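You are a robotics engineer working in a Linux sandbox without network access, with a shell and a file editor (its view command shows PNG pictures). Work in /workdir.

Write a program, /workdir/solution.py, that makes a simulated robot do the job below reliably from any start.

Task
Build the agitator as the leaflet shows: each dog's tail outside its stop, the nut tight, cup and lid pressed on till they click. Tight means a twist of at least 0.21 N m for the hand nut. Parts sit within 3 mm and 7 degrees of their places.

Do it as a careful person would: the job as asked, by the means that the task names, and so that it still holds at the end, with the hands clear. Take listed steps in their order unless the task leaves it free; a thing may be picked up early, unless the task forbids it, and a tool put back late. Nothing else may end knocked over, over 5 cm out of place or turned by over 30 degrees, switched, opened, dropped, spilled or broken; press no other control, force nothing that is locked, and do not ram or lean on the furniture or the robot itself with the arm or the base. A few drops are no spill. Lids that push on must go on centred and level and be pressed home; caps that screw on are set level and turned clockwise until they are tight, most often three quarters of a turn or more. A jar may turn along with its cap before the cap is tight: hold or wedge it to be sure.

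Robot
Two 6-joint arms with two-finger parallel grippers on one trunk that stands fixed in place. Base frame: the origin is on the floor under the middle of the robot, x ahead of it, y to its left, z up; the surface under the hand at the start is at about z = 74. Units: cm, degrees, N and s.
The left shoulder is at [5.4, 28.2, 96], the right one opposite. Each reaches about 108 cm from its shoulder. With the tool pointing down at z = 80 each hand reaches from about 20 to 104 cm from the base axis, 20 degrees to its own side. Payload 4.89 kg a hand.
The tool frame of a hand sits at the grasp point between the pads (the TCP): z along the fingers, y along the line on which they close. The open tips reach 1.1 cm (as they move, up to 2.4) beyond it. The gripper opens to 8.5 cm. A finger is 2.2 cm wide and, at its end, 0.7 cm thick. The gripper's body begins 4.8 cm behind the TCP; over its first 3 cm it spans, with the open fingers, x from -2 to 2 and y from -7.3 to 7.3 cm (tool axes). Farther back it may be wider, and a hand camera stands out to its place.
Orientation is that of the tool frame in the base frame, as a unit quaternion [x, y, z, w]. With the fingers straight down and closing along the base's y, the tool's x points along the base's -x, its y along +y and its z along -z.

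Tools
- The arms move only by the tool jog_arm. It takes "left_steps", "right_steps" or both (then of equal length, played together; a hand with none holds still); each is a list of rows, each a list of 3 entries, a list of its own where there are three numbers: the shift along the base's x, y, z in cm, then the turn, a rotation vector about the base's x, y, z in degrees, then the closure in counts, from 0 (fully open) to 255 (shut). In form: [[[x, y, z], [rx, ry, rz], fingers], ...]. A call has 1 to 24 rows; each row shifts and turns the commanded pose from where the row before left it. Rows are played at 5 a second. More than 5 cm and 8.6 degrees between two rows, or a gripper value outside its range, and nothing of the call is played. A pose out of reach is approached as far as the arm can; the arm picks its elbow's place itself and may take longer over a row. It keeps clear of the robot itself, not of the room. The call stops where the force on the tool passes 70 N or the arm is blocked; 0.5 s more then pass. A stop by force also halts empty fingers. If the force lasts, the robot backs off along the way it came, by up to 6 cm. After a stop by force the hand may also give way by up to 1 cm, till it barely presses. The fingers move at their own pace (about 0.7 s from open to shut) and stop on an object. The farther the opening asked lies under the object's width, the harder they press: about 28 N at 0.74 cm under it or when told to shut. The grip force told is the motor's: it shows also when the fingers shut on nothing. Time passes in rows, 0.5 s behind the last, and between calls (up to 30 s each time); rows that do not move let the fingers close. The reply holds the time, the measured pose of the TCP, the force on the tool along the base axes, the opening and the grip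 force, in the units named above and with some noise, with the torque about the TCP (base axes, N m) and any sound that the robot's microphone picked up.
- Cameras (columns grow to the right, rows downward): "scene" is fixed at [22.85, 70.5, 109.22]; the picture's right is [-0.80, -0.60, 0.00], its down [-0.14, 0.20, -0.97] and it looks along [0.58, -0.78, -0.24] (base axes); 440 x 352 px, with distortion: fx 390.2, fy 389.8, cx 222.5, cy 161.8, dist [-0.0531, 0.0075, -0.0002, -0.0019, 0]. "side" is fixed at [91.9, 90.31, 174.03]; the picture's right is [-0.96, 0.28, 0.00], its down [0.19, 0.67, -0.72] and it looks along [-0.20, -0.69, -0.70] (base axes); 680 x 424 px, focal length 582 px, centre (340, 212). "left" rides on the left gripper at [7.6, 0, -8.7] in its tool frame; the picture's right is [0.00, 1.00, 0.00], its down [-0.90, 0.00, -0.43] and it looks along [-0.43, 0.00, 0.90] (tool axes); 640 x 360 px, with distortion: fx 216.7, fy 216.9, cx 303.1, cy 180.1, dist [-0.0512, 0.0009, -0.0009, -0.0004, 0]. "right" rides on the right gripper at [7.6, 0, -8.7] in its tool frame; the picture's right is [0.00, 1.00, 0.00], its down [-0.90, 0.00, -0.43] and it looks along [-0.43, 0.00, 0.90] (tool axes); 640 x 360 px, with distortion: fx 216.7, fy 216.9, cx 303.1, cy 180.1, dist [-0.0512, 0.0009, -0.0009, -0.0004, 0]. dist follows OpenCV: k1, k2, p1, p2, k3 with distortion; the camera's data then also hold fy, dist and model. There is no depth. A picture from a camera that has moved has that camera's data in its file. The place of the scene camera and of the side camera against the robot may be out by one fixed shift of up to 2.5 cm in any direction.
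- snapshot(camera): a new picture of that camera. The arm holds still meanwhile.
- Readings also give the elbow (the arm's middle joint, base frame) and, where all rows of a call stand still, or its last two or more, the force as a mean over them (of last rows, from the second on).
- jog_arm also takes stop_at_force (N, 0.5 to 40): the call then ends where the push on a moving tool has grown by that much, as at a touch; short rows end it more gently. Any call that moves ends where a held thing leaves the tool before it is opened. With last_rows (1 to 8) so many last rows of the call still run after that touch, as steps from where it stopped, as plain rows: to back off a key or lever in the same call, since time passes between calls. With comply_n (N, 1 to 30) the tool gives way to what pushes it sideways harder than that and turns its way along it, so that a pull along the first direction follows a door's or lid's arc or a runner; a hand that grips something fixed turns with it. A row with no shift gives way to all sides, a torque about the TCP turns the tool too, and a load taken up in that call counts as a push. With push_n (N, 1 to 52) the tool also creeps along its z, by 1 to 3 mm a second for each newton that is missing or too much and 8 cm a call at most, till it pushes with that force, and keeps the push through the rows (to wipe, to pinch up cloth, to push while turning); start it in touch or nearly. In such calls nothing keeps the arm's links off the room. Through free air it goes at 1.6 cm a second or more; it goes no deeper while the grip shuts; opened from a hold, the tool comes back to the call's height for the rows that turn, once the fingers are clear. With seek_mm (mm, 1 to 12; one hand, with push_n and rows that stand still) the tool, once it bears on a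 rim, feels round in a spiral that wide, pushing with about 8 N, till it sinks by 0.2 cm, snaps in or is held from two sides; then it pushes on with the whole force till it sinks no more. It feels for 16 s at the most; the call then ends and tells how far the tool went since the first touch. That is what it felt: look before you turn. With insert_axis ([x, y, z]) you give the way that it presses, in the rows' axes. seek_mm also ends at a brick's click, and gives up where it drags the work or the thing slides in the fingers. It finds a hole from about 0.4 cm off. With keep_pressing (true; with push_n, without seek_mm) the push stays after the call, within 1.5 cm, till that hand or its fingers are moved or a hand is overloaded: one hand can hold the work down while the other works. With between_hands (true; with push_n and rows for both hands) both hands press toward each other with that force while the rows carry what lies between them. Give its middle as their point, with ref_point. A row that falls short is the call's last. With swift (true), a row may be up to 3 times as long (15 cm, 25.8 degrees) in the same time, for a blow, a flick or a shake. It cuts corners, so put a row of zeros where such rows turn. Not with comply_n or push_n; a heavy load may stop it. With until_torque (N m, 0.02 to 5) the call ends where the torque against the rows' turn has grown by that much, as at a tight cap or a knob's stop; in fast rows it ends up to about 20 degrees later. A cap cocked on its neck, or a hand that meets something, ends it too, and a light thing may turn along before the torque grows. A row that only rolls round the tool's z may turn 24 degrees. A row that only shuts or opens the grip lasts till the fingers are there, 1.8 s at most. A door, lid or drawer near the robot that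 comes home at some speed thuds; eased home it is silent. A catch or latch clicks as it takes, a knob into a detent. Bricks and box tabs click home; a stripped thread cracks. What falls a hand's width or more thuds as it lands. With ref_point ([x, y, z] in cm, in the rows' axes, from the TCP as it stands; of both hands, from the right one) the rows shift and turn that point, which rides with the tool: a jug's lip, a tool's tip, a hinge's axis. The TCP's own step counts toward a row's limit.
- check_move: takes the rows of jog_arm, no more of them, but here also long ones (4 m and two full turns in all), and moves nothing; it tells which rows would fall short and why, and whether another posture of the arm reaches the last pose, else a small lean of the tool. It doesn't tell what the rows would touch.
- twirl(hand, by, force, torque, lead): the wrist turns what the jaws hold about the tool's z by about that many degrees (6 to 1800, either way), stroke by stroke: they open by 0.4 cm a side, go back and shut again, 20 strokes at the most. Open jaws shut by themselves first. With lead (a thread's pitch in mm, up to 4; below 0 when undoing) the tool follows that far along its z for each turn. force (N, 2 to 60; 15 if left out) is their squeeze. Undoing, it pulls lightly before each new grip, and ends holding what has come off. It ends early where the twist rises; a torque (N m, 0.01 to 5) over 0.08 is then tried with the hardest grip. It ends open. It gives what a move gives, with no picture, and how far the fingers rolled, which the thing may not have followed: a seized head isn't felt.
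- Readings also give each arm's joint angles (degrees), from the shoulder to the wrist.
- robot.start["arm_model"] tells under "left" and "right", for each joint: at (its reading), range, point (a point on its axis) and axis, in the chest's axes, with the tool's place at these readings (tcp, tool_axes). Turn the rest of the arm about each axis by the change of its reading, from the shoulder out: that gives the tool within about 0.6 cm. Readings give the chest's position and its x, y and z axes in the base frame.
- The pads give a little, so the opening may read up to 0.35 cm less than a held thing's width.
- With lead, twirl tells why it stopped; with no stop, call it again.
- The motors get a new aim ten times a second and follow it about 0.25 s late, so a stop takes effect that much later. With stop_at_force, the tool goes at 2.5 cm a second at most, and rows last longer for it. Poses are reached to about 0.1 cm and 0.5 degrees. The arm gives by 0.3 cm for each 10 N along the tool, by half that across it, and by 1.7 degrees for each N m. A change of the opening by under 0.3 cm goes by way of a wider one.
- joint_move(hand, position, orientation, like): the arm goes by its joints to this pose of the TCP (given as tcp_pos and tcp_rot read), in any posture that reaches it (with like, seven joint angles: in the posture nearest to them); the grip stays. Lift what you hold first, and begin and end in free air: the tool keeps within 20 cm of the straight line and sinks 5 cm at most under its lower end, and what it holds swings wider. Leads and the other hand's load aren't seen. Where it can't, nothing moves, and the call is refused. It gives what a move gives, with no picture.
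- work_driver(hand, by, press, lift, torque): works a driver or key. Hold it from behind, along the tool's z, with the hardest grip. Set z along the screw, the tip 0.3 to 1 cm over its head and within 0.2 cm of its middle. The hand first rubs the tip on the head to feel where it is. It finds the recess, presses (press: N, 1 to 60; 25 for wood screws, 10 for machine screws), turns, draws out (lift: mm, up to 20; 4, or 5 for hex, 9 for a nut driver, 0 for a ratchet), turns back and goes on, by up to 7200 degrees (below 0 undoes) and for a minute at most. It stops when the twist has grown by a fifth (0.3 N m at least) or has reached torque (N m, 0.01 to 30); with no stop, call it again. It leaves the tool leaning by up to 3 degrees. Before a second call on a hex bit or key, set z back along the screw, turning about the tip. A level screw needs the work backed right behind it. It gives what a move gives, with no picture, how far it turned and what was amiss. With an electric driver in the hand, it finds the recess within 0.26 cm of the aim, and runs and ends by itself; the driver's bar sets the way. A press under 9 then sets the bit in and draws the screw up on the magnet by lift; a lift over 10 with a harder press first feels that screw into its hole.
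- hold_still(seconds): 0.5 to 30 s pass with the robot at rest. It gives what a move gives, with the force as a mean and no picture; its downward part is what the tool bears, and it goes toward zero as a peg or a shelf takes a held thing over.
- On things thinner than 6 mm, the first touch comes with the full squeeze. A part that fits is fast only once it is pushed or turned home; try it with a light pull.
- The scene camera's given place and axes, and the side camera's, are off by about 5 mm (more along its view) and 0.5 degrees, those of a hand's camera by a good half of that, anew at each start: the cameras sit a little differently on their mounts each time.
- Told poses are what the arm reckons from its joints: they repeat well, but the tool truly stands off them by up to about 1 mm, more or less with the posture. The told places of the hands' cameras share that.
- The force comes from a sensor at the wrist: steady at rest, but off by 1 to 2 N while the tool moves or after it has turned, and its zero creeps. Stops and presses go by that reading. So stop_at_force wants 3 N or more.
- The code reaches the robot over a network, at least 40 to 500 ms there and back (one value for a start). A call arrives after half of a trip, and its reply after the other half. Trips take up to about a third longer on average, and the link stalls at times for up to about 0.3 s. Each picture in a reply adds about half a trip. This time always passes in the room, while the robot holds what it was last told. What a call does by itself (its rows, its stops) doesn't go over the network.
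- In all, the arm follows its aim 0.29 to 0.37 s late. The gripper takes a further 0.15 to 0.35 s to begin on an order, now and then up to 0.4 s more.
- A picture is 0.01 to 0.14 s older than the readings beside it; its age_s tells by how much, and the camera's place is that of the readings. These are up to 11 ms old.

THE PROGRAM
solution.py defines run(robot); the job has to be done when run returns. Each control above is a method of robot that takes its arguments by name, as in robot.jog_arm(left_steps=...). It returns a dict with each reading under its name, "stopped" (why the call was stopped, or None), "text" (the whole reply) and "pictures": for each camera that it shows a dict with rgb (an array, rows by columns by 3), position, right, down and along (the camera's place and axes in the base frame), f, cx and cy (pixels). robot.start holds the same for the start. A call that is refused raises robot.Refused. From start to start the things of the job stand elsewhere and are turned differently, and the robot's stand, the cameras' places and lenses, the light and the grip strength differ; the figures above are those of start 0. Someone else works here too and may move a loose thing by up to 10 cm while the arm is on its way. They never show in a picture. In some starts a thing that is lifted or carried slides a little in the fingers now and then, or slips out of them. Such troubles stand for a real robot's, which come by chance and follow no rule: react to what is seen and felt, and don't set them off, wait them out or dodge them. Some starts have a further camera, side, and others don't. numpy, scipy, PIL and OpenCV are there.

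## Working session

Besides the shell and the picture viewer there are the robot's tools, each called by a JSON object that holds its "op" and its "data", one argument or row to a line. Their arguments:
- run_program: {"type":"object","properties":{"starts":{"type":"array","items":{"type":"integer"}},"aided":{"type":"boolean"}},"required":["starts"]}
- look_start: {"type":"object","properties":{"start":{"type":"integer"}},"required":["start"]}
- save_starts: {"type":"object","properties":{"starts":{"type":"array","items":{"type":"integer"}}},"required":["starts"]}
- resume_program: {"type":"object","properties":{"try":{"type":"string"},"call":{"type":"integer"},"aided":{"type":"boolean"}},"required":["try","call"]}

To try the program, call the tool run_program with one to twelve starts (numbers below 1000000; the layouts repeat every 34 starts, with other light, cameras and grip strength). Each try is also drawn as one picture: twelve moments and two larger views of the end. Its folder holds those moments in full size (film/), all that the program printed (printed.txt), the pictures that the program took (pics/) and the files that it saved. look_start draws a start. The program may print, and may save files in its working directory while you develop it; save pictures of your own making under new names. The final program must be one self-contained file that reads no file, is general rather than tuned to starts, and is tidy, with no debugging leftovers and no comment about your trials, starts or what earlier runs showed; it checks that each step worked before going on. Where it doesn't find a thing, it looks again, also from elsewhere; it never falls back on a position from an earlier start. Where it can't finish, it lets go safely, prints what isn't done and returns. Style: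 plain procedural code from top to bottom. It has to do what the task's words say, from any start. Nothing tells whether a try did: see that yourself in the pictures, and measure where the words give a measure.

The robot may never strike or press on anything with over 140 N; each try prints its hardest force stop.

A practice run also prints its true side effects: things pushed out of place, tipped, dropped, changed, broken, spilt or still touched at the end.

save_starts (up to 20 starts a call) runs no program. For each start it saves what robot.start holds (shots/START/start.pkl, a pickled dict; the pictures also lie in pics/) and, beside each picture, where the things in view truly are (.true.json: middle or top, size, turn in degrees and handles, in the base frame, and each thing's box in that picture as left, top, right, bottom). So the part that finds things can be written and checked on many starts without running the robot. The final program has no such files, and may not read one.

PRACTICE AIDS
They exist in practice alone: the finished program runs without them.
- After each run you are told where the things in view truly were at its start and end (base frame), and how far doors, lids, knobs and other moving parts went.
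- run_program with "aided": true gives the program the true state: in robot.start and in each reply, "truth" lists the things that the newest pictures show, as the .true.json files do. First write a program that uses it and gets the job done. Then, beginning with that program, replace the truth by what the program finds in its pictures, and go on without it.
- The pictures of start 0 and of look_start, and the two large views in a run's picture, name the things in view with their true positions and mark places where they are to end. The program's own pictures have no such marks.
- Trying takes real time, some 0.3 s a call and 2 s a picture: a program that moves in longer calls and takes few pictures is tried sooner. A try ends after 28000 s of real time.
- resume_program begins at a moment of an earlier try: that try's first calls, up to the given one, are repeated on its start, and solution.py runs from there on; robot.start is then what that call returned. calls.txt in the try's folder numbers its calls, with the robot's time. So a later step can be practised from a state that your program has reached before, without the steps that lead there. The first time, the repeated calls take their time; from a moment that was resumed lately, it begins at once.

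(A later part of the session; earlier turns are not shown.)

```bash
cd /workdir; cat src/f_steps.py
```

```text
# ---------------------------------------------------------------- taking and placing a part

ON_BOARD = (0.5, 0.5, 0.02, 0, 0, 5)


def grasp_of(plan):
    part, way = plan["part"], plan["way"]
    heading = plan["pick"] if way.heading is None else yaw_of(part["rot"]) + way.heading
    return grasp_pose(way, plan["lean"], part["pos"], heading, tilt_of(part["rot"]))


def grip(plan):
    """Comes in the last bit, shuts the fingers on the part and notes how it is held."""
    part, hand, way = plan["part"], plan["hand"], plan["way"]
    position, rotation = grasp_of(plan)
    out = way_out(rotation, part["rot"])
    settle(hand, position + 2.2 * out, rotation, 0.07, 2)
    shift(hand, ((position - tool_pose(hand)[0]) @ out) * out, 0.3, stop_at_force=6)
    if (tool_pose(hand)[0] - position) @ out > 0.3:
        shift(hand, 4 * out)
        raise Trouble(f"the fingers met something over the {part['kind']}")
    set_opening(hand, -1)
    if abs(opening(hand) - way.width) > way.slack:
        set_opening(hand, way.width + way.gap)
        shift(hand, 4 * out)
        raise Trouble(f"the fingers did not get the {part['kind']}")
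    now, axes = tool_pose(hand)
    part["pos"] = part["pos"] + ((now - position) @ axes[:, 1]) * axes[:, 1]
    part.update(grip=(now + (fingertip(way.width) - 0.4) * axes[:, 2] - part["pos"]) @ part["rot"],
                width=opening(hand), home=(now, axes, out))
    note_held(hand, part)
    state["gripped"] = state["held"][2:]


def pick(plan):
    """Looks at the part twice on the way in, grips it and lifts it a little."""
    part, hand = plan["part"], plan["hand"]
    ask_opening(hand, plan["way"].width + plan["way"].gap)
    position, rotation = grasp_of(plan)
    out = way_out(rotation, part["rot"])
    travel(hand, position + 6 * out, rotation)
    views = [look(hand)]
    if follow(views[0], [part], NEARBY, ON_BOARD)[0] < 0.3:
        raise Trouble(f"the {part['kind']} is not where it was")
    position, rotation = grasp_of(plan)
    move(hand, [(position + 2.2 * out, rotation)])
    views.append(look(hand))
    fit(views, [[part]], (0.5, 0.5, 0.1, 0, 0, 5), (2, 1.5))
    if agreement(views[1], [part])[0] < 0.25:
        raise Trouble(f"the {part['kind']} is not where it was")
    grip(plan)
    shift(hand, 1.0 * UP, 0.5)


def watch_held(view):
    """Finds how the part lies in the fingers: near to how it was gripped, unless it has clearly slid."""
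    hand, part = state["held"][:2]
    position, axes = tool_pose(hand)
    part["pos"], part["rot"] = position + axes @ state["gripped"][0], axes @ state["gripped"][1]
    if part["kind"] == "dog":
        fit([view], [[part]], (0.1, 0.1, 0.03, 1, 1, 2))
        note_held(hand, part)
        return
    if part["kind"] == "nut":
        spread, freedom = (0.15, 0.04, 0, 1, 3, 0), (0.1, 0.1, 0.03, 1, 1, 0)
    else:
        spread, freedom = (0.25, 0.03, 0.45, 1, 4, 3), (0.1, 0.1, 0.1, 1.5, 1.5, 3)
    level = turn_z(yaw_of(axes @ FLIP))
    slides = np.random.default_rng(0).normal(size=(6000, 6)) * np.linspace(0.3, 1.5, 6000)[:, None] * spread
    slid = follow(view, [part], np.hstack([slides[:, :3] @ level.T, slides[:, 3:] @ level.T]), freedom, 4, 0.05)[1]
    note_held(hand, part)
    if slid:
        state["gripped"] = state["held"][2:]


def carry(position, rotation):
    """Takes the held part to a pose of the tool, low over the board and rising only where it has to."""
    hand, part, offset, held_axes = state["held"]
    radius, half, base = radius_of(part["kind"]), top_of(part["kind"]) / 2, the("base")["pos"]
    middle = offset + half * held_axes[:, 2]
    now, axes = tool_pose(hand)
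    start, end = now + axes @ middle, position + rotation @ middle
    keep_out = radius_of("base") + radius + 0.5
    over_base = flat_distance(end, base) < keep_out or start[2] > state["board"] + 9
    poses, height = [], start[2]
    for place, axes in between(hand, (start, axes), (np.array([*end[:2], height]), rotation), 2.8):
        if flat_distance(place, base) < keep_out and over_base:
            height = max(height, free_height() + half)
        elif flat_distance(place, base) < keep_out and poses:
            place = base + (place - base) * keep_out / flat_distance(place, base)
        upright, tipped = abs(axes[2] @ held_axes[:, 2]), np.linalg.norm(axes[:2] @ held_axes[:, 2])
        size, depth = np.hypot(radius, half * tipped), half * upright + radius * tipped
        for place[2] in np.arange(height, height + 40, 0.5):
            pose = within_reach(hand, place - axes @ middle, axes), axes
            load = [*pose[0] + axes @ middle + (size - depth) * UP, size]
            if clearance(np.vstack([placed_balls(hand, *pose, part["width"]), load]), standing()) > 0.9:
                break
        height = place[2]
        if poses and pose[0][2] > poses[-1][0][2] + 0.1:
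            poses.append((np.array([*poses[-1][0][:2], pose[0][2]]), poses[-1][1]))
        poses.append(pose)
    move(hand, poses + [(position, rotation)])


def let_go(hand):
    state["held"] = None
    set_opening(hand, opening(hand) + LET_GO)


def set_down(position, rotation, out):
    hand = state["held"][0]
    carry(position + 2 * UP, rotation)
    shift(hand, -2.5 * UP, 0.15, stop_at_force=4)
    let_go(hand)
    shift(hand, 5 * out, 1.0)


def relay(plan):
    """Takes a part to another place on the board."""
    if not plan:
        raise Trouble("the part is out of reach")
    spot, _, tilt = plan["place"]
    position, rotation = grasp_pose(plan["way"], plan["lean"], spot, plan["put"], tilt)
    pick(plan)
    set_down(position, rotation, way_out(rotation, tilt))
    plan["part"].update(plan["rest"])


def aim(part, pin, height, aside=(0, 0, 0)):
    """The tool's pose that stands the held part upright at a height over its seat."""
    _, _, offset, held_axes = state["held"]
    spot, yaw = target_of(part["kind"], pin, height)
    now = yaw_of(part["rot"])
    axes = turn_z(now if yaw is None else now + wrap(yaw - now, 360 if part["kind"] == "dog" else 90)) @ held_axes.T
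    return spot + aside - axes @ offset, axes


def check_both(hand, part):
    view = check_base(hand)
    if part["kind"] == "dog":
        fit([view], [[the("cam")]], (0.05, 0.05, 0.03, 0, 0, 2), (2, 1.5, 1.5))
    watch_held(view)


def height_of(part):
    return part["pos"][2] - the("base")["pos"][2]


def lower(hand, part, height, stride, force):
    return shift(hand, (height - height_of(part)) * UP, stride, stop_at_force=force)


def bring(plan):
    """Carries the held part over its seat."""
    part, hand, pin, kind = plan["part"], plan["hand"], plan["target"], plan["part"]["kind"]
    spot = target_of(kind, pin, max(ENTRY[kind], STUD_TOP) + 1.5)[0]
    carry(*grasp_pose(plan["way"], plan["lean"], spot, plan["put"]))
    if kind == "dog" and abs(opening(hand) - part["width"]) > 0.021:
        raise Trouble("the dog has turned in the fingers")
    check_both(hand, part)
    move(hand, [aim(part, pin, height_of(part))], 1.0)
    if lower(hand, part, ENTRY[kind] + 0.5, 0.5, 6):
        raise Trouble(f"the {kind} met something on its way down")


def insert(plan):
    """Lowers the held part into its seat; where it stands on the edge, it tries again a little aside."""
    part, hand, pin, kind = plan["part"], plan["hand"], plan["target"], plan["part"]["kind"]
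    inside = ENTRY[kind] - min(0.8, ENTRY[kind] - RELEASE[kind] - 0.2)
    stretch = turn_z(yaw_of(tool_pose(hand)[1] @ FLIP)) * [1 + abs(plan["lean"]) / 40, 1, 1]
    for attempt in range(16):
        if attempt % 4 == 0:
            check_both(hand, part)
        aside = 0.055 * np.sqrt(attempt) * stretch @ turn_z(137.5 * attempt)[:, 0]
        settle(hand, *aim(part, pin, ENTRY[kind] + 0.4, aside), 0.04 if kind == "dog" else 0.06)
        lower(hand, part, inside - 0.25, 0.1, 5)
        if height_of(part) < inside:
            break
        shift(hand, (ENTRY[kind] + 0.4 - height_of(part)) * UP)
    else:
        raise Trouble(f"the {kind} does not go on")
    if height_of(part) > RELEASE[kind] + 0.7:
        check_base(hand)
    for _ in range(3):
        if height_of(part) > RELEASE[kind] + 0.7:
            lower(hand, part, RELEASE[kind] + 0.5, 0.4, 4)
    if height_of(part) > RELEASE[kind]:
        lower(hand, part, RELEASE[kind] - 0.5, 0.1, 4)


def put_in_seat(part, pin):
    """Notes a part as lying in its seat; the nut lies higher until it is screwed down."""
    kind = part["kind"]
    spot, yaw = target_of(kind, pin, RELEASE[kind] if kind == "nut" else SEAT[kind])
    part.update(pos=spot, rot=turn_z(yaw or 0.0), place="built")


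def is_seated(views, part):
    """Whether the views show a part where it has been noted; a dog may be turned on its pin."""
    trial = dict(part)
    if part["kind"] == "dog":
        swings = np.outer(np.arange(-24, 25, 2), [0, 0, 0, 0, 0, 1.0])
        displace([trial], swings[scan(views, [trial], swings).argmax()])
    fit(views, [[trial]], (0.15, 0.15, 0.1, 0, 0, 5))
    return merit(views, [trial]) > (0.38 if part["kind"] == "dog" else 0.3) and np.linalg.norm(trial["pos"] - part["pos"]) < 0.3 \
        and (part["kind"] != "cam" or abs(wrap(yaw_of(trial["rot"]) - yaw_of(part["rot"]))) < 6)


def get_plan(parts, planner):
    """A planner's plan for one of the parts; a part that lies awkwardly is first stood in a better place."""
    plan = planner([part for part in parts if part["rot"][2, 2] > 0.999] or parts)
    part = plan["part"] if plan else parts[0]
    leaning = part["rot"][2, 2] <= 0.999
    if not plan or plan["cost"] > 50 or leaning:
        detour = plan_relay(part, part["kind"], planner, WAYS[part["kind"]])
        if detour and (not plan or detour["cost"] < plan["cost"] or leaning):
            relay(detour)
            plan = planner([part])
    if not plan:
        raise Trouble(f"the {part['kind']} is out of reach")
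    return plan


def tip_over(plan):
    """Pinches a dog with the fingers leaning far back, leans them forward and sets it down on its next side."""
    dog, hand = plan["part"], plan["hand"]
    spot, rotation = dog["pos"], turn_z(yaw_of(dog["rot"]))
    pick(plan)
    position, axes = tool_pose(hand)
    pivot = dog["pos"] + (0.6 if dog["kind"] == "lying dog" else DOG_HEIGHT / 2) * UP
    spins = [turn(-angle * axes[:, 1]) for angle in np.linspace(0, TIP_TO - TIP_FROM, 13)]
    move(hand, [(pivot + UP + spin @ (position - pivot), spin @ axes) for spin in spins])
    shift(hand, -2.7 * UP, 0.12, stop_at_force=3)
    let_go(hand)
    shift(hand, 4 * UP, 1.0)
    dog.update(pos=spot, rot=rotation, place="table",
               kind="dog" if dog["kind"] == "lying dog" else "lying dog")


def ready_dogs():
    """Looks closely at the loose dogs; while none of them stands upright, it tips one over."""
    for _ in range(4):
        for dog in loose("dog"):
            if not dog.get("inspected"):
                inspect(dog)
        dogs = loose("dog")
        if not dogs or any(dog["kind"] == "dog" for dog in dogs):
            return
        plan = get_plan(dogs, plan_tipping)
        while plan["part"]["kind"] != "dog":
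            tip_over(plan)
        plan["part"]["inspected"] = False
    raise Trouble("a dog does not stand up")


def stand_up(part):
    """Stands a fallen part upright; one whose top is out of reach is first laid down another way."""
    kind = own_kind(part["kind"])
    if not plan_righting([part]):
        part.update(described_as(part, "upturned " + kind))
        relay(plan_relay(part, "lying " + kind, plan_righting, WAYS[part["kind"]]))
    part.update(described_as(part, kind))
    relay(plan_relay(part, kind, plan_mounting, RIGHTING_WAYS[kind]))


def clear_stray(outline, variation):
    """Takes a dog that lies astray on the cam, with this outline, back to the board."""
    middle = outline.mean(0)
    dog = new_thing("stray dog", [*middle[:2], the("base")["pos"][2] + SEAT["dog"]])
    places = {key: (spot, range(0, 360, 45), np.eye(3)) for key, spot in enumerate(free_spots(dog, 3.0))}
    plan = cheapest(plan_grasps(dog, places, stray_ways(outline - middle, variation)).values())
    if not plan:
        raise Trouble("there is no room to grip the dog on the cam")
    position, rotation = grasp_of(plan)
    ask_opening(plan["hand"], plan["way"].width + plan["way"].gap)
    travel(plan["hand"], position + 3 * UP, rotation)
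    grip(plan)
    shift(plan["hand"], 2.5 * UP, 0.5)
    set_down(*grasp_pose(plan["way"], plan["lean"], places[plan["target"]][0], plan["put"]), UP)


def mount(kind):
    """Takes one part of a kind from the board to its seat."""
    if kind == "dog":
        ready_dogs()
    elif loose(kind) and loose(kind)[0]["kind"] != kind:
        stand_up(loose(kind)[0])
    parts = [part for part in loose(kind) if part["kind"] == kind]
    if not parts:
        raise Trouble(f"no {kind} is to be seen on the board")
    plan = get_plan(parts, plan_mounting)
    part, hand = plan["part"], plan["hand"]
    pick(plan)
    bring(plan)
    insert(plan)
    let_go(hand)
    shift(hand, 5 * UP)
    view = check_base(hand)
    put_in_seat(part, plan["target"])
    if not is_seated([view], part) and not is_seated([look_into()], part):
        part["place"] = "table"
        raise Trouble(f"the {kind} does not show in its seat")


def crooked_dog():
    """Looks at the dogs from above; returns how far the worst one is turned from its place, the dog and its pin."""
    view, cam, errors = look_into(), the("cam"), []
    fit([view], [[cam]], (0.05, 0.05, 0.03, 0, 0, 2), (2, 1.5, 1.5))
    for pin in range(4):
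        spot, yaw = target_of("dog", pin, SEAT["dog"])
        dog = min(standing("dog"), key=lambda dog: flat_distance(dog["pos"], spot))
        put_in_seat(dog, pin)
        follow(view, [dog], np.outer(np.arange(-24, 25, 2), [0, 0, 0, 0, 0, 1.0]), (0.08, 0.08, 0.03, 0, 0, 8))
        errors.append((abs(wrap(yaw_of(dog["rot"]) - yaw)), pin, dog))
    return max(errors)


def straighten_dogs():
    """Turns each dog on its pin until its tail lies where it belongs, outside its stop."""
    for _ in range(6):
        error, pin, dog = crooked_dog()
        if error < 4.5:
            return
        options = [(found[0] + abs(lean), hand, way, lean)
                   for hand, way, lean in itertools.product(state["hands"], WAYS["dog"], LEANS)
                   for found in [best_heading(hand, way, lean, place_of(dog), standing(but=dog))]
                   if found]
        if not options:
            break
        _, hand, way, lean = min(options)
        plan = dict(part=dog, hand=hand, way=way, lean=lean)
        ask_opening(hand, way.width + LET_GO + 0.1)
        position, rotation = grasp_of(plan)
        travel(hand, position + 3 * UP, rotation)
        check_base(hand)
        grip(plan)
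        move(hand, [aim(dog, pin, height_of(dog))])
        let_go(hand)
        put_in_seat(dog, pin)
        shift(hand, 5 * UP)
    raise Trouble("a dog stays crooked")


# ---------------------------------------------------------------- tightening and pressing

SWING, NUT_GRIP, NUT_HEIGHT = 50, WAYS["nut"][0], 1.5


def twist_on(hand):
    return state["reading"][hand + "_ft_torque"][2]


def stroke(hand, lean, angle, pace, limit):
    """Turns the nut clockwise once, pressing the base onto the board; returns the twist that it took (N m)."""
    spot = target_of("nut", 0, SEAT["nut"] + 0.1)[0]
    position, rotation = grasp_pose(NUT_GRIP, lean, spot, outward(hand, spot) + angle / 2)
    move(hand, [(position + 0.3 * UP, rotation)])
    settle(hand, position, rotation, 0.08, 2)
    unloaded = twist_on(hand)
    set_opening(hand, -1)
    if abs(opening(hand) - NUT_GRIP.width) > 0.3:
        raise Trouble("the fingers did not get the nut")
    growth = max(0.1, limit - (twist_on(hand) - unloaded))
    stopped = play(hand, [(np.zeros(3), -pace * UP)] * int(angle / pace), push_n=6, until_torque=growth,
                   ref_point=(spot + 0.8 * UP - position).tolist())
    loaded = twist_on(hand)
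    set_opening(hand, NUT_GRIP.width + 0.8)
    return limit if stopped else loaded - twist_on(hand)


def tighten():
    """Runs the nut down in long strokes and tightens it in short, slow ones."""
    spot = target_of("nut", 0, SEAT["nut"])[0]
    hand, lean = upright_hand(spot + 6 * UP, SWING)
    ask_opening(hand, NUT_GRIP.width + 1.4)
    position, rotation = grasp_pose(NUT_GRIP, lean, spot, outward(hand, spot) + SWING)
    travel(hand, position + 4 * UP, rotation)
    check_base(hand)
    position += (the("base")["pos"] - spot) * [1, 1, 0]
    settle(hand, position + 3 * UP, rotation, 0.08, 2)
    if shift(hand, -2.7 * UP, 0.3, stop_at_force=5):
        raise Trouble("the fingers met something over the nut")
    twist, tight = 0.0, 0
    for limit in (0.4, 0.32, 0.4, 0.26) * 15:
        if twist < 0.12 and not tight:
            twist = stroke(hand, lean, 2 * SWING, 7.2, 0.25)
        else:
            twist = stroke(hand, lean, 36, 2, limit)
            tight += twist > 0.24
        if tight == 4:
            break
    shift(hand, 5 * UP)
    the("nut")["pos"][2] = the("base")["pos"][2] + SEAT["nut"]
    if not tight:
        raise Trouble("the nut does not get tight")
    hand, height = touch(SEAT["nut"] + NUT_HEIGHT, 1.3)
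    shift(hand, 3 * UP)
    if height > SEAT["nut"] + NUT_HEIGHT + 0.3:
        raise Trouble("the nut is stiff but not down")


def press_home(kind, height):
    """Presses on the middle of the cup or the lid, a little harder each time, until it clicks."""
    if "snap" in state["heard"]:
        return
    hand, _ = touch(SEAT[kind] + height, 1.3)
    for _ in range(12):
        if "snap" not in state["heard"]:
            shift(hand, -0.3 * UP)
    shift(hand, 6 * UP, 1.0)
    if "snap" not in state["heard"]:
        raise Trouble(f"the {kind} does not click")
```

```bash
cd /workdir; cat src/c_arm.py src/d_plan.py
```

```text
# ---------------------------------------------------------------- the arms

def read_arm(start, hand):
    """The lengths of an arm, from the robot's own model."""
    model, chest = start["arm_model"][hand], np.array(start["chest axes"])
    points = start["chest position"] + np.array(model["point"] + [model["tcp"]]) @ chest
    axes = np.array(model["axis"]) @ chest
    knuckle = (points[6] - points[5]) @ axes[5]
    wrist = points[5] + knuckle * axes[5]
    span = sum(np.linalg.norm(np.cross(points[b] - points[a], axes[1])) for a, b in ((1, 3), (3, 4)))
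    return dict(root=points[0], span=span, offset=(wrist - points[0]) @ axes[1], knuckle=abs(knuckle),
                tool=np.linalg.norm(points[7] - wrist))


def posture(hand, position, rotation):
    """For a tool pose: the reach to spare (cm), the wrist's roll (degrees) and the wrist's joints."""
    arm = state["arms"][hand]
    wrist = position - arm["tool"] * rotation[:, 2]
    distance = max(flat_distance(wrist, arm["root"]), 20.0)
    side = turn_z(bearing(wrist - arm["root"]) - np.degrees(np.arcsin(arm["offset"] / distance)))[:, 1]
    out = np.cross(rotation[:, 2], side)
    out /= np.linalg.norm(out)
    knuckle = wrist - arm["knuckle"] * out
    bend = knuckle - arm["offset"] * side
    roll = bearing([-out @ rotation[:, 0], -out @ rotation[:, 1]])
    return arm["span"] - np.linalg.norm(bend - arm["root"]), roll, np.array([wrist, knuckle, bend])


def spare_reach(hand, position, rotation):
    spare, roll, _ = posture(hand, position, rotation)
    return spare if abs(roll) < 160 else -1.0


def outward(hand, position):
    return bearing(position - state["arms"][hand]["root"])


def within_reach(hand, position, rotation):
    """A position on the way, drawn in towards the shoulder as far as the arm needs it."""
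    for _ in range(5):
        position = position - max(0.0, 0.6 - posture(hand, position, rotation)[0]) * turn_z(outward(hand, position))[:, 0]
    return position


def unwrapped(hand, position, heading):
    """A heading as the wrist reaches it: within half a turn of straight out."""
    return outward(hand, position) + wrap(heading - outward(hand, position))


def other_hand(hand):
    return HANDS[hand == "left"]


def tool_pose(hand):
    reading = state["reading"]
    return np.array(reading[hand + "_tcp_pos"], float), Rotation.from_quat(reading[hand + "_tcp_rot"]).as_matrix()


def opening(hand):
    return state["reading"][hand + "_gripper_width"]


def order(name, **arguments):
    """Gives the robot an order and keeps its readings; a held part rides with the tool."""
    try:
        reply = getattr(state["robot"], name)(**arguments)
    except state["robot"].Refused as refusal:
        raise Trouble(f"the robot refused: {refusal}")
    state["heard"] += str(reply.get("heard", ""))
    if "left_tcp_pos" in reply:
        state["reading"] = reply
    if state["held"]:
        hand, part, offset, rotation = state["held"]
        position, axes = tool_pose(hand)
        part["pos"], part["rot"] = position + axes @ offset, axes @ rotation
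        if opening(hand) < 0.4 * part["width"]:
            state["held"] = None
            raise Trouble(f"the {part['kind']} slipped out of the fingers")
    return reply


def note_held(hand, part):
    position, axes = tool_pose(hand)
    state["held"] = (hand, part, (part["pos"] - position) @ axes, axes.T @ part["rot"])
    part["place"] = "hand"


def look(hand):
    return make_view(order("snapshot", camera=hand)["pictures"][hand], hand)


def play(hand, steps, **options):
    """Plays steps (shift, turn); returns why they were stopped, or None."""
    rows = [[np.round(shift, 4).tolist(), np.round(spin, 4).tolist(), state["closure"][hand]] for shift, spin in steps]
    for first in range(0, len(rows), 24):
        reply = order("jog_arm", **{hand + "_steps": rows[first:first + 24]}, **options)
        if "out of reach" in reply["text"]:
            raise Trouble("the arm fell short")
        if reply["stopped"]:
            return reply["stopped"]
    return None


def between(hand, start, end, stride):
    """Poses along a straight line, turning the way that the wrist's range allows."""
    first, last = (unwrapped(hand, position, yaw_of(rotation @ FLIP)) for position, rotation in (start, end))
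    tilt = turn_z(-first) @ start[1] @ FLIP
    tipping = turn_vector(tilt.T @ turn_z(-last) @ end[1] @ FLIP)
    count = int(max(np.linalg.norm(end[0] - start[0]) / stride, (abs(last - first) + np.linalg.norm(tipping)) / 8.2))
    return [(start[0] + share * (end[0] - start[0]),
             turn_z(first + share * (last - first)) @ tilt @ turn(share * tipping) @ FLIP)
            for share in np.linspace(0, 1, count + 2)]


def move(hand, poses, stride=4.0):
    """Goes through the poses in straight lines."""
    path = [tool_pose(hand)]
    for start, end in zip(path + poses, poses):
        for position, rotation in between(hand, start, end, stride)[1:]:
            path.append((within_reach(hand, position, rotation), rotation))
    path[-1] = poses[-1]
    stopped = play(hand, [(p1 - p0, turn_vector(r1 @ r0.T)) for (p0, r0), (p1, r1) in zip(path, path[1:])])
    if stopped:
        raise Trouble(stopped)


def shift(hand, vector, stride=4.0, **options):
    count = int(np.linalg.norm(vector) / stride) + 1
    return play(hand, [(np.array(vector) / count, np.zeros(3))] * count, **options)


def settle(hand, position, rotation, tolerance=0.04, tries=4):
    """Moves until the readings agree with the pose; the arm itself stops a little off."""
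    for attempt in range(tries):
        now, axes = tool_pose(hand)
        if flat_distance(now, position) < tolerance and abs(now[2] - position[2]) < 0.15 \
                and np.linalg.norm(turn_vector(rotation @ axes.T)) < 0.8:
            return
        gain = 0.7 if attempt else 1.0
        move(hand, [(now + gain * (position - now), turn(gain * turn_vector(rotation @ axes.T)) @ axes)], 2.0)


def ask_opening(hand, width):
    """The fingers go to this width with the next move."""
    state["closure"][hand] = int(np.clip(round((8.52 - width) / 0.0335), 0, 255))


def set_opening(hand, width):
    ask_opening(hand, width)
    play(hand, [(np.zeros(3), np.zeros(3))] * 2)


def free_height():
    """Nothing on the board stands as high as this."""
    return state["board"] + (31.0 if any(thing["kind"] == "cup" for thing in assembly()) else 25.5)


def travel(hand, position, rotation):
    """Takes an empty hand up, across and down to a pose, after the other hand has made room."""
    if state["busy"] == other_hand(hand):
        park(other_hand(hand))
    state["busy"] = hand
    now, axes = tool_pose(hand)
    height = free_height() + 3
    poses = [(np.array([*now[:2], height]), axes)] if now[2] < height - 0.5 else []
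    if position[2] < height - 0.5:
        poses.append((np.array([*position[:2], height]), rotation))
    move(hand, poses + [(position, rotation)])


def wall_gap(hand, position, rotation):
    """How far inside the end of the bench the wrist's joints stay."""
    spot, normal = state["wall"]
    return float(((posture(hand, position, rotation)[2] - spot) @ normal).min())


def park_pose(hand):
    """A pose drawn back and aside from the base, as far as the wall allows."""
    for swing in range(45, -1, -3):
        aside = outward(hand, state["middle"]) + (swing if hand == "left" else -swing)
        position = state["arms"][hand]["root"] + 46 * turn_z(aside)[:, 0]
        position[2] = state["board"] + 36
        if wall_gap(hand, position, tool_rotation(aside, 0)) > 8:
            break
    return position, tool_rotation(aside, 0)


def park(hand):
    state["busy"] = hand
    travel(hand, *state["parks"][hand])
    state["busy"] = None


def note_wall(spot, yaw):
    state["wall"] = (np.array(spot, float), turn_z(yaw)[:, 1])
    state["parks"] = {hand: park_pose(hand) for hand in HANDS}
    state["parked"] = {}
    for hand, pose in state["parks"].items():
        joints = posture(hand, *pose)[2]
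        state["parked"][other_hand(hand)] = np.vstack([joints, (joints[0] + state["arms"][hand]["root"]) / 2])[:, :2]


def has_room(hand, position, rotation):
    """Whether the wrist keeps clear of the wall and of the other, parked arm."""
    joints = np.vstack([posture(hand, position, rotation)[2], position])[:, None, :2]
    return wall_gap(hand, position, rotation) > 3 and np.linalg.norm(joints - state["parked"][hand], axis=2).min() > 16


# ---------------------------------------------------------------- room for the gripper

def gripper_balls(width):
    """Balls (x, y, z, radius) in the tool's frame that stand for the gripper and its camera."""
    key = round(width, 1)
    if key not in state["balls"]:
        balls = [(7.6, y, -8.9, 2.0) for y in (-0.6, 0.6)] + [(5.0, 0, -10.0, 1.8), (0, 0, -11, 4.2), (0, 0, -16, 4.5)]
        balls += [(-4.0, y, z, 1.5) for y in (-1, 1) for z in (-7.3, -9.7)]
        balls += [(x, y, -5.7, 0.9) for x in (-2, -1, 0, 1, 2) for y in (-2, -1, 0, 1, 2)]
        for corners, half in gripper_pieces(key):
            outline = polyline(np.vstack([corners, corners[:1]]), 0.7)[0]
            balls += [(x, y, z, 0) for y, z in np.unique(outline, axis=0) for x in np.linspace(-half, half, int(half * 2) + 3)]
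        state["balls"][key] = np.array(balls)
    return state["balls"][key]


def placed_balls(hand, position, rotation, width):
    """The balls of the gripper and of the wrist at a pose, in the base frame."""
    balls = gripper_balls(width)
    wrist = np.insert(posture(hand, position, rotation)[2], 3, 6.5, axis=1)
    return np.vstack([np.column_stack([position + balls[:, :3] @ rotation.T, balls[:, 3]]), wrist])


def clearance(balls, things):
    """The least gap between the things and balls that have come down from above."""
    centres, radii = balls[:, :3], balls[:, 3]
    large = centres[radii >= 2]
    least = (centres[:, 2] - radii)[radii > 0].min() - state["board"] - 0.5
    for thing in things:
        if np.hypot(*(large - thing["pos"])[:, :2].T).min() > (45 if thing["kind"] in ("base", "leaflet") else 22):
            continue
        x, y, z = ((centres - thing["pos"]) @ thing["rot"]).T
        if thing["kind"] == "leaflet":
            slope = (abs(x - 9.65) - 9.65) * 0.94 + z * 0.342
            least = min(least, (np.maximum.reduce([slope, abs(y) - 21, z - 26.5]) - radii).min())
        if thing["kind"] == "base":
            along, across = (abs(x) + abs(y)) * 0.707, abs(abs(x) - abs(y)) * 0.707
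            least = min(least, (np.maximum.reduce([across - 0.6, along - 11, 0.6 * along + 0.8 * z - 9]) - radii).min())
        for cx, cy, inner, outer, _, top in SHAPES[thing["kind"]]["solids"] + SHAPES[thing["kind"]].get("bulk", []):
            radial = np.hypot(x - cx, y - cy)
            beside = np.maximum(radial - outer, inner - radial) if inner else radial - outer
            least = min(least, (np.maximum(beside, z - top) - radii).min())
    return least


# ---------------------------------------------------------------- choosing a grasp

# heading: the tool's against the part's own, None for any; ahead, aside: the part's place from the grip
# low: the height of the pads' lowest corner on the part; gap: how much wider than its width the fingers open
# effort: how much less it is liked; slack: how far the width may be off; room: the room wanted round the gripper
LEANS = (0, 5, 10, 15, 20, 25, 30, 35, 40, -10, -20, -30, -40)
Way = namedtuple("Way", "heading width low gap ahead aside effort leans slack room",
                 defaults=(1.6, 0, 0, 0, LEANS, 0.3, 1.2))
DOG_WAYS = ([Way(180 * k + off, 1.2, 1.1, 1.2, effort=0.3 * abs(off)) for k in (0, 1) for off in (0, -12, 12)]
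            + [Way(90 * side, 2.38, 1.1, 1.2, aside=side * 0.59, effort=15) for side in (1, -1)])
CUP_WAYS = [Way(None, 0.44, 6.2, 2.0, aside=side * 4.53) for side in (1, -1)]
WAYS = {
    "ring": [Way(None, 5.76, 0.12)],
    "auger": [Way(None, 0.5, 8.65, aside=side * 4.15) for side in (1, -1)],
    "upturned auger": [Way(None, 5.76, 8.6, leans=(40, 50, 60, -40, -50, -60))],
    "cam": [Way(90 * k, 2.1, 0.9, 0.6) for k in range(4)],
    "dog": DOG_WAYS,
    "upturned dog": DOG_WAYS,
    "lying dog": [Way(180 * k, 1.8, low, 1.0, 0.3 * (2 * k - 1), effort=effort)
                  for k in (0, 1) for low, effort in ((0.4, 0), (0.8, 15))],
    "disc": [Way(None, 2.56, 1.12)],
    "nut": [Way(None, 2.76, 0.15)],
    "upturned nut": [Way(None, 2.76, 0.1, ahead=lean / 80, leans=[lean]) for lean in (40, -40)],
    "cup": CUP_WAYS,
    "upturned cup": CUP_WAYS,
    "lid": [Way(None, 2.6, 1.05)],
}
RIGHTING_WAYS = dict(auger=WAYS["auger"], nut=WAYS["upturned nut"], cup=CUP_WAYS)
TIPPING_WAYS = [Way(90 * side, 2.37, -0.03, 1.2, -0.2, side * 0.58) for side in (1, -1)]
TIP_FROM, TIP_TO = -50, 40
# heights over the board of each part's underside: where it first meets its seat, where it is let go, where it ends
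ENTRY = dict(ring=19.1, auger=19.1, cam=20.25, dog=20.65, disc=23.8, nut=23.8, cup=20.15, lid=28.0)
RELEASE = dict(ring=12.7, auger=10.45, cam=19.05, dog=19.45, disc=20.45, nut=23.3, cup=19.6, lid=27.5)
SEAT = dict(RELEASE, ring=9.6, nut=22.65, cup=19.55, lid=27.4)
LET_GO = 0.55


def standing(kind=None, but=None):
    return [thing for thing in state["things"]
            if thing["place"] != "hand" and thing["name"] != (but and but["name"])
            and kind in (None, own_kind(thing["kind"]))]


def loose(kind):
    return [part for part in standing(kind) if part["place"] == "table"]


def the(kind):
    return next(t for t in state["things"] if t["kind"] == kind)


def assembly():
    return [the("base")] + [t for t in state["things"] if t["place"] == "built" and t["kind"] != "base"]


def grasp_pose(way, lean, spot, heading, tilt=np.eye(3)):
    """The tool's pose for holding a part that stands at a spot."""
    rotation, across = tool_rotation(heading, lean), np.clip(0.03 * lean, -0.8, 0.8)
    touch = turn_z(heading) @ [-way.ahead, -way.aside, way.low + (1.1 - abs(across)) * np.sin(np.radians(abs(lean)))]
    return spot + tilt @ (touch - rotation @ [across, 0, fingertip(way.width)]), tilt @ rotation


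def pose_cost(hand, pose, rise, width, things, room):
    """How awkward a pose is that the hand comes down to from so much higher; None if it is impossible."""
    position, rotation = pose
    if rotation[2, 2] > -0.45:
        return None
    spare = min(spare_reach(hand, position + lift * UP, rotation) for lift in (0, rise))
    if spare < 0.8 or not has_room(hand, position, rotation):
        return None
    gap = clearance(placed_balls(hand, position, rotation, width), things)
    if gap < 0.25 * room:
        return None
    roll = abs(posture(hand, position, rotation)[1])
    return 4 * max(0, 5 - spare) + 40 * max(0, 1 - gap / room) + 0.03 * roll + 0.2 * max(0, roll - 130)


def way_out(rotation, tilt):
    """The direction in which the tool draws back from a part: up, or backwards from one that lies on its side."""
    return UP if tilt[2, 2] > 0.8 else -rotation[:, 2]


def place_of(part):
    return part["pos"], [yaw_of(part["rot"])], tilt_of(part["rot"])


def best_heading(hand, way, lean, place, things, picking=False):
    """The least cost, and the heading, of holding a part at a place (spot, choice of yaws, tilt); or None."""
    spot, yaws, tilt = place
    headings = outward(hand, spot) + np.arange(-180, 180, 15) if way.heading is None else np.add(yaws, way.heading)
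    gap, room = (way.gap, way.room) if picking else (LET_GO, 0.3)
    stages = [(0, way.width + gap)]
    if way.slack > 0.3:
        stages.append((0, way.width - 0.4))
    if tilt[2, 2] <= 0.8:
        stages.append((6, way.width + gap))
    options, rise = [], max(free_height() - spot[2], 1.0)
    for heading in headings:
        position, rotation = grasp_pose(way, lean, spot, heading, tilt)
        costs = [pose_cost(hand, (position + back * way_out(rotation, tilt), rotation), rise, width, things, room)
                 for back, width in stages]
        if None not in costs:
            options.append((max(costs), heading))
    return min(options, default=None)


def plan_grasps(part, places, ways):
    """The best way to take a part to each of the places that it can be taken to."""
    plans, others = {}, standing(but=part)
    for hand, way in itertools.product(state["hands"], ways):
        for lean in way.leans:
            effort = way.effort + 0.3 * abs(lean) + 0.03 * max(0, abs(lean) - 20) ** 2
            if all(key in plans and plans[key]["cost"] < effort for key in places):
                continue
            pick = best_heading(hand, way, lean, place_of(part), others, True)
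            for key, place in places.items() if pick else []:
                put = best_heading(hand, way, lean, place, others)
                if put and (key not in plans or effort + pick[0] + put[0] < plans[key]["cost"]):
                    plans[key] = dict(cost=effort + pick[0] + put[0], part=part, hand=hand, way=way, lean=lean,
                                      pick=pick[1], put=put[1], target=key)
    return plans


def target_of(kind, pin, height):
    """Where a part belongs, at a height over the board, and the yaw that it needs (None for any)."""
    base = the("base")
    if kind == "dog":
        cam = the("cam")
        spot, yaw = cam["pos"] + cam["rot"] @ PINS[pin], yaw_of(cam["rot"]) + 90 * pin + TAIL_ANGLE
    else:
        spot, yaw = base["pos"], yaw_of(base["rot"]) if kind == "cam" else None
    return np.array([*spot[:2], base["pos"][2] + height]), yaw


def free_seats(kind):
    seats = {}
    for pin in range(4 if kind == "dog" else 1):
        spot, yaw = target_of(kind, pin, RELEASE[kind])
        if all(flat_distance(spot, thing["pos"]) > 1 for thing in assembly() if thing["kind"] == kind):
            yaws = [yaw] if kind == "dog" else yaw_of(the("base")["rot"]) + np.arange(0, 360, 90)
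            seats[pin] = (spot, yaws, np.eye(3))
    return seats


def cheapest(plans):
    return min([plan for plan in plans if plan], key=lambda plan: plan["cost"], default=None)


def plan_mounting(parts):
    """Shares the free seats out among the parts and returns the easiest plan of those, or None."""
    seats = free_seats(parts[0]["kind"])
    plans = [plan_grasps(part, seats, WAYS[part["kind"]]) for part in parts]
    shares = [[options[pin] for options, pin in zip(plans, pins) if pin in options]
              for pins in itertools.permutations(seats)]
    return cheapest(min(shares, key=lambda share: sum(plan["cost"] - 100 for plan in share)))


def plan_tipping(dogs):
    """The easiest plan to pinch one of the dogs along its length and tip it a quarter turn where it is, or None."""
    plans = []
    for dog, hand, way in itertools.product(dogs, state["hands"], TIPPING_WAYS):
        options = [best_heading(hand, way, lean, place_of(dog), standing(but=dog), True) for lean in (TIP_FROM, 0, TIP_TO)]
        if all(options):
            plans.append(dict(cost=2 * sum(cost for cost, _ in options), part=dog, hand=hand, way=way, lean=TIP_FROM))
    return cheapest(plans)


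def plan_righting(parts):
    """A plan to stand a lying part upright where it is, or None."""
    part = described_as(parts[0], own_kind(parts[0]["kind"]))
    return cheapest(plan_grasps(part, {0: (parts[0]["pos"], [0], np.eye(3))}, RIGHTING_WAYS[part["kind"]]).values())


def free_spots(part, radius):
    """Spots on the board with room for a part: the best one of each strip, near rather than far."""
    spots, things = [], standing(but=part)
    for side in (-33, -22, -11, 11, 22, 33):
        options = []
        for ahead, aside in itertools.product(np.arange(radius - 15.5, 8, 1.5), range(side - 4, side + 5, 2)):
            spot = state["middle"] + turn_z(state["forward"]) @ [ahead, aside, 0]
            gap = min(flat_distance(spot, thing["pos"]) - radius_of(thing["kind"]) for thing in things) - radius
            if gap > 1.5:
                options.append((min(gap, 6) - 0.15 * ahead, *spot))
        spots += [np.array(max(options)[1:])] if options else []
    return spots


def plan_relay(part, kind, planner, ways):
    """A plan to put a part down elsewhere as a kind, turned so that the planner finds it easy to go on; or None."""
    yaws = range(0, 360, 30) if "dog" in kind or "lying" in kind else [yaw_of(part["rot"])]
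    rests = [dict(part, kind=kind, pos=spot, rot=turn_z(yaw), place="table")
             for spot in free_spots(part, radius_of(kind)) for yaw in yaws]
    places = {key: place_of(described_as(rest, part["kind"])) for key, rest in enumerate(rests)}
    plans = []
    for key, plan in plan_grasps(part, places, ways).items():
        onward = planner([rests[key]])
        if onward:
            plans.append(dict(plan, place=places[key], rest=rests[key], cost=plan["cost"] + onward["cost"]))
    return cheapest(plans)


def stray_ways(outline, variation):
    """Ways to pinch a dog of which only the outline about its middle is known; narrow and low ones are liked best."""
    ways = []
    for heading, low, ahead in np.random.default_rng(variation).uniform((0, 0.2, -1.2), (360, 1.3, 1.2), (300, 3)):
        along, across, _ = (outline @ turn_z(heading)).T
        across = across[abs(along + ahead) < 1.3]
        width = np.ptp(across)
        ways.append(Way(heading, width, low, 0.8, ahead, width / 2 - across.max(), 30 * width + 60 * low + 25 * abs(ahead),
                        slack=max(0.4, width - 0.8), room=0.3))
    return sorted(ways, key=lambda way: way.effort)


def upright_hand(spot, swing):
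    """The hand that reaches a spot with the least lean, while it swings so far each way; and that lean."""
    for lean in range(0, 41, 2):
        spare, hand = max((min(spare_reach(hand, spot, tool_rotation(outward(hand, spot) + angle, lean))
                               for angle in (-swing, swing)), hand) for hand in state["hands"])
        if spare > 1.5:
            return hand, lean
    raise Trouble("the base is out of reach")
```

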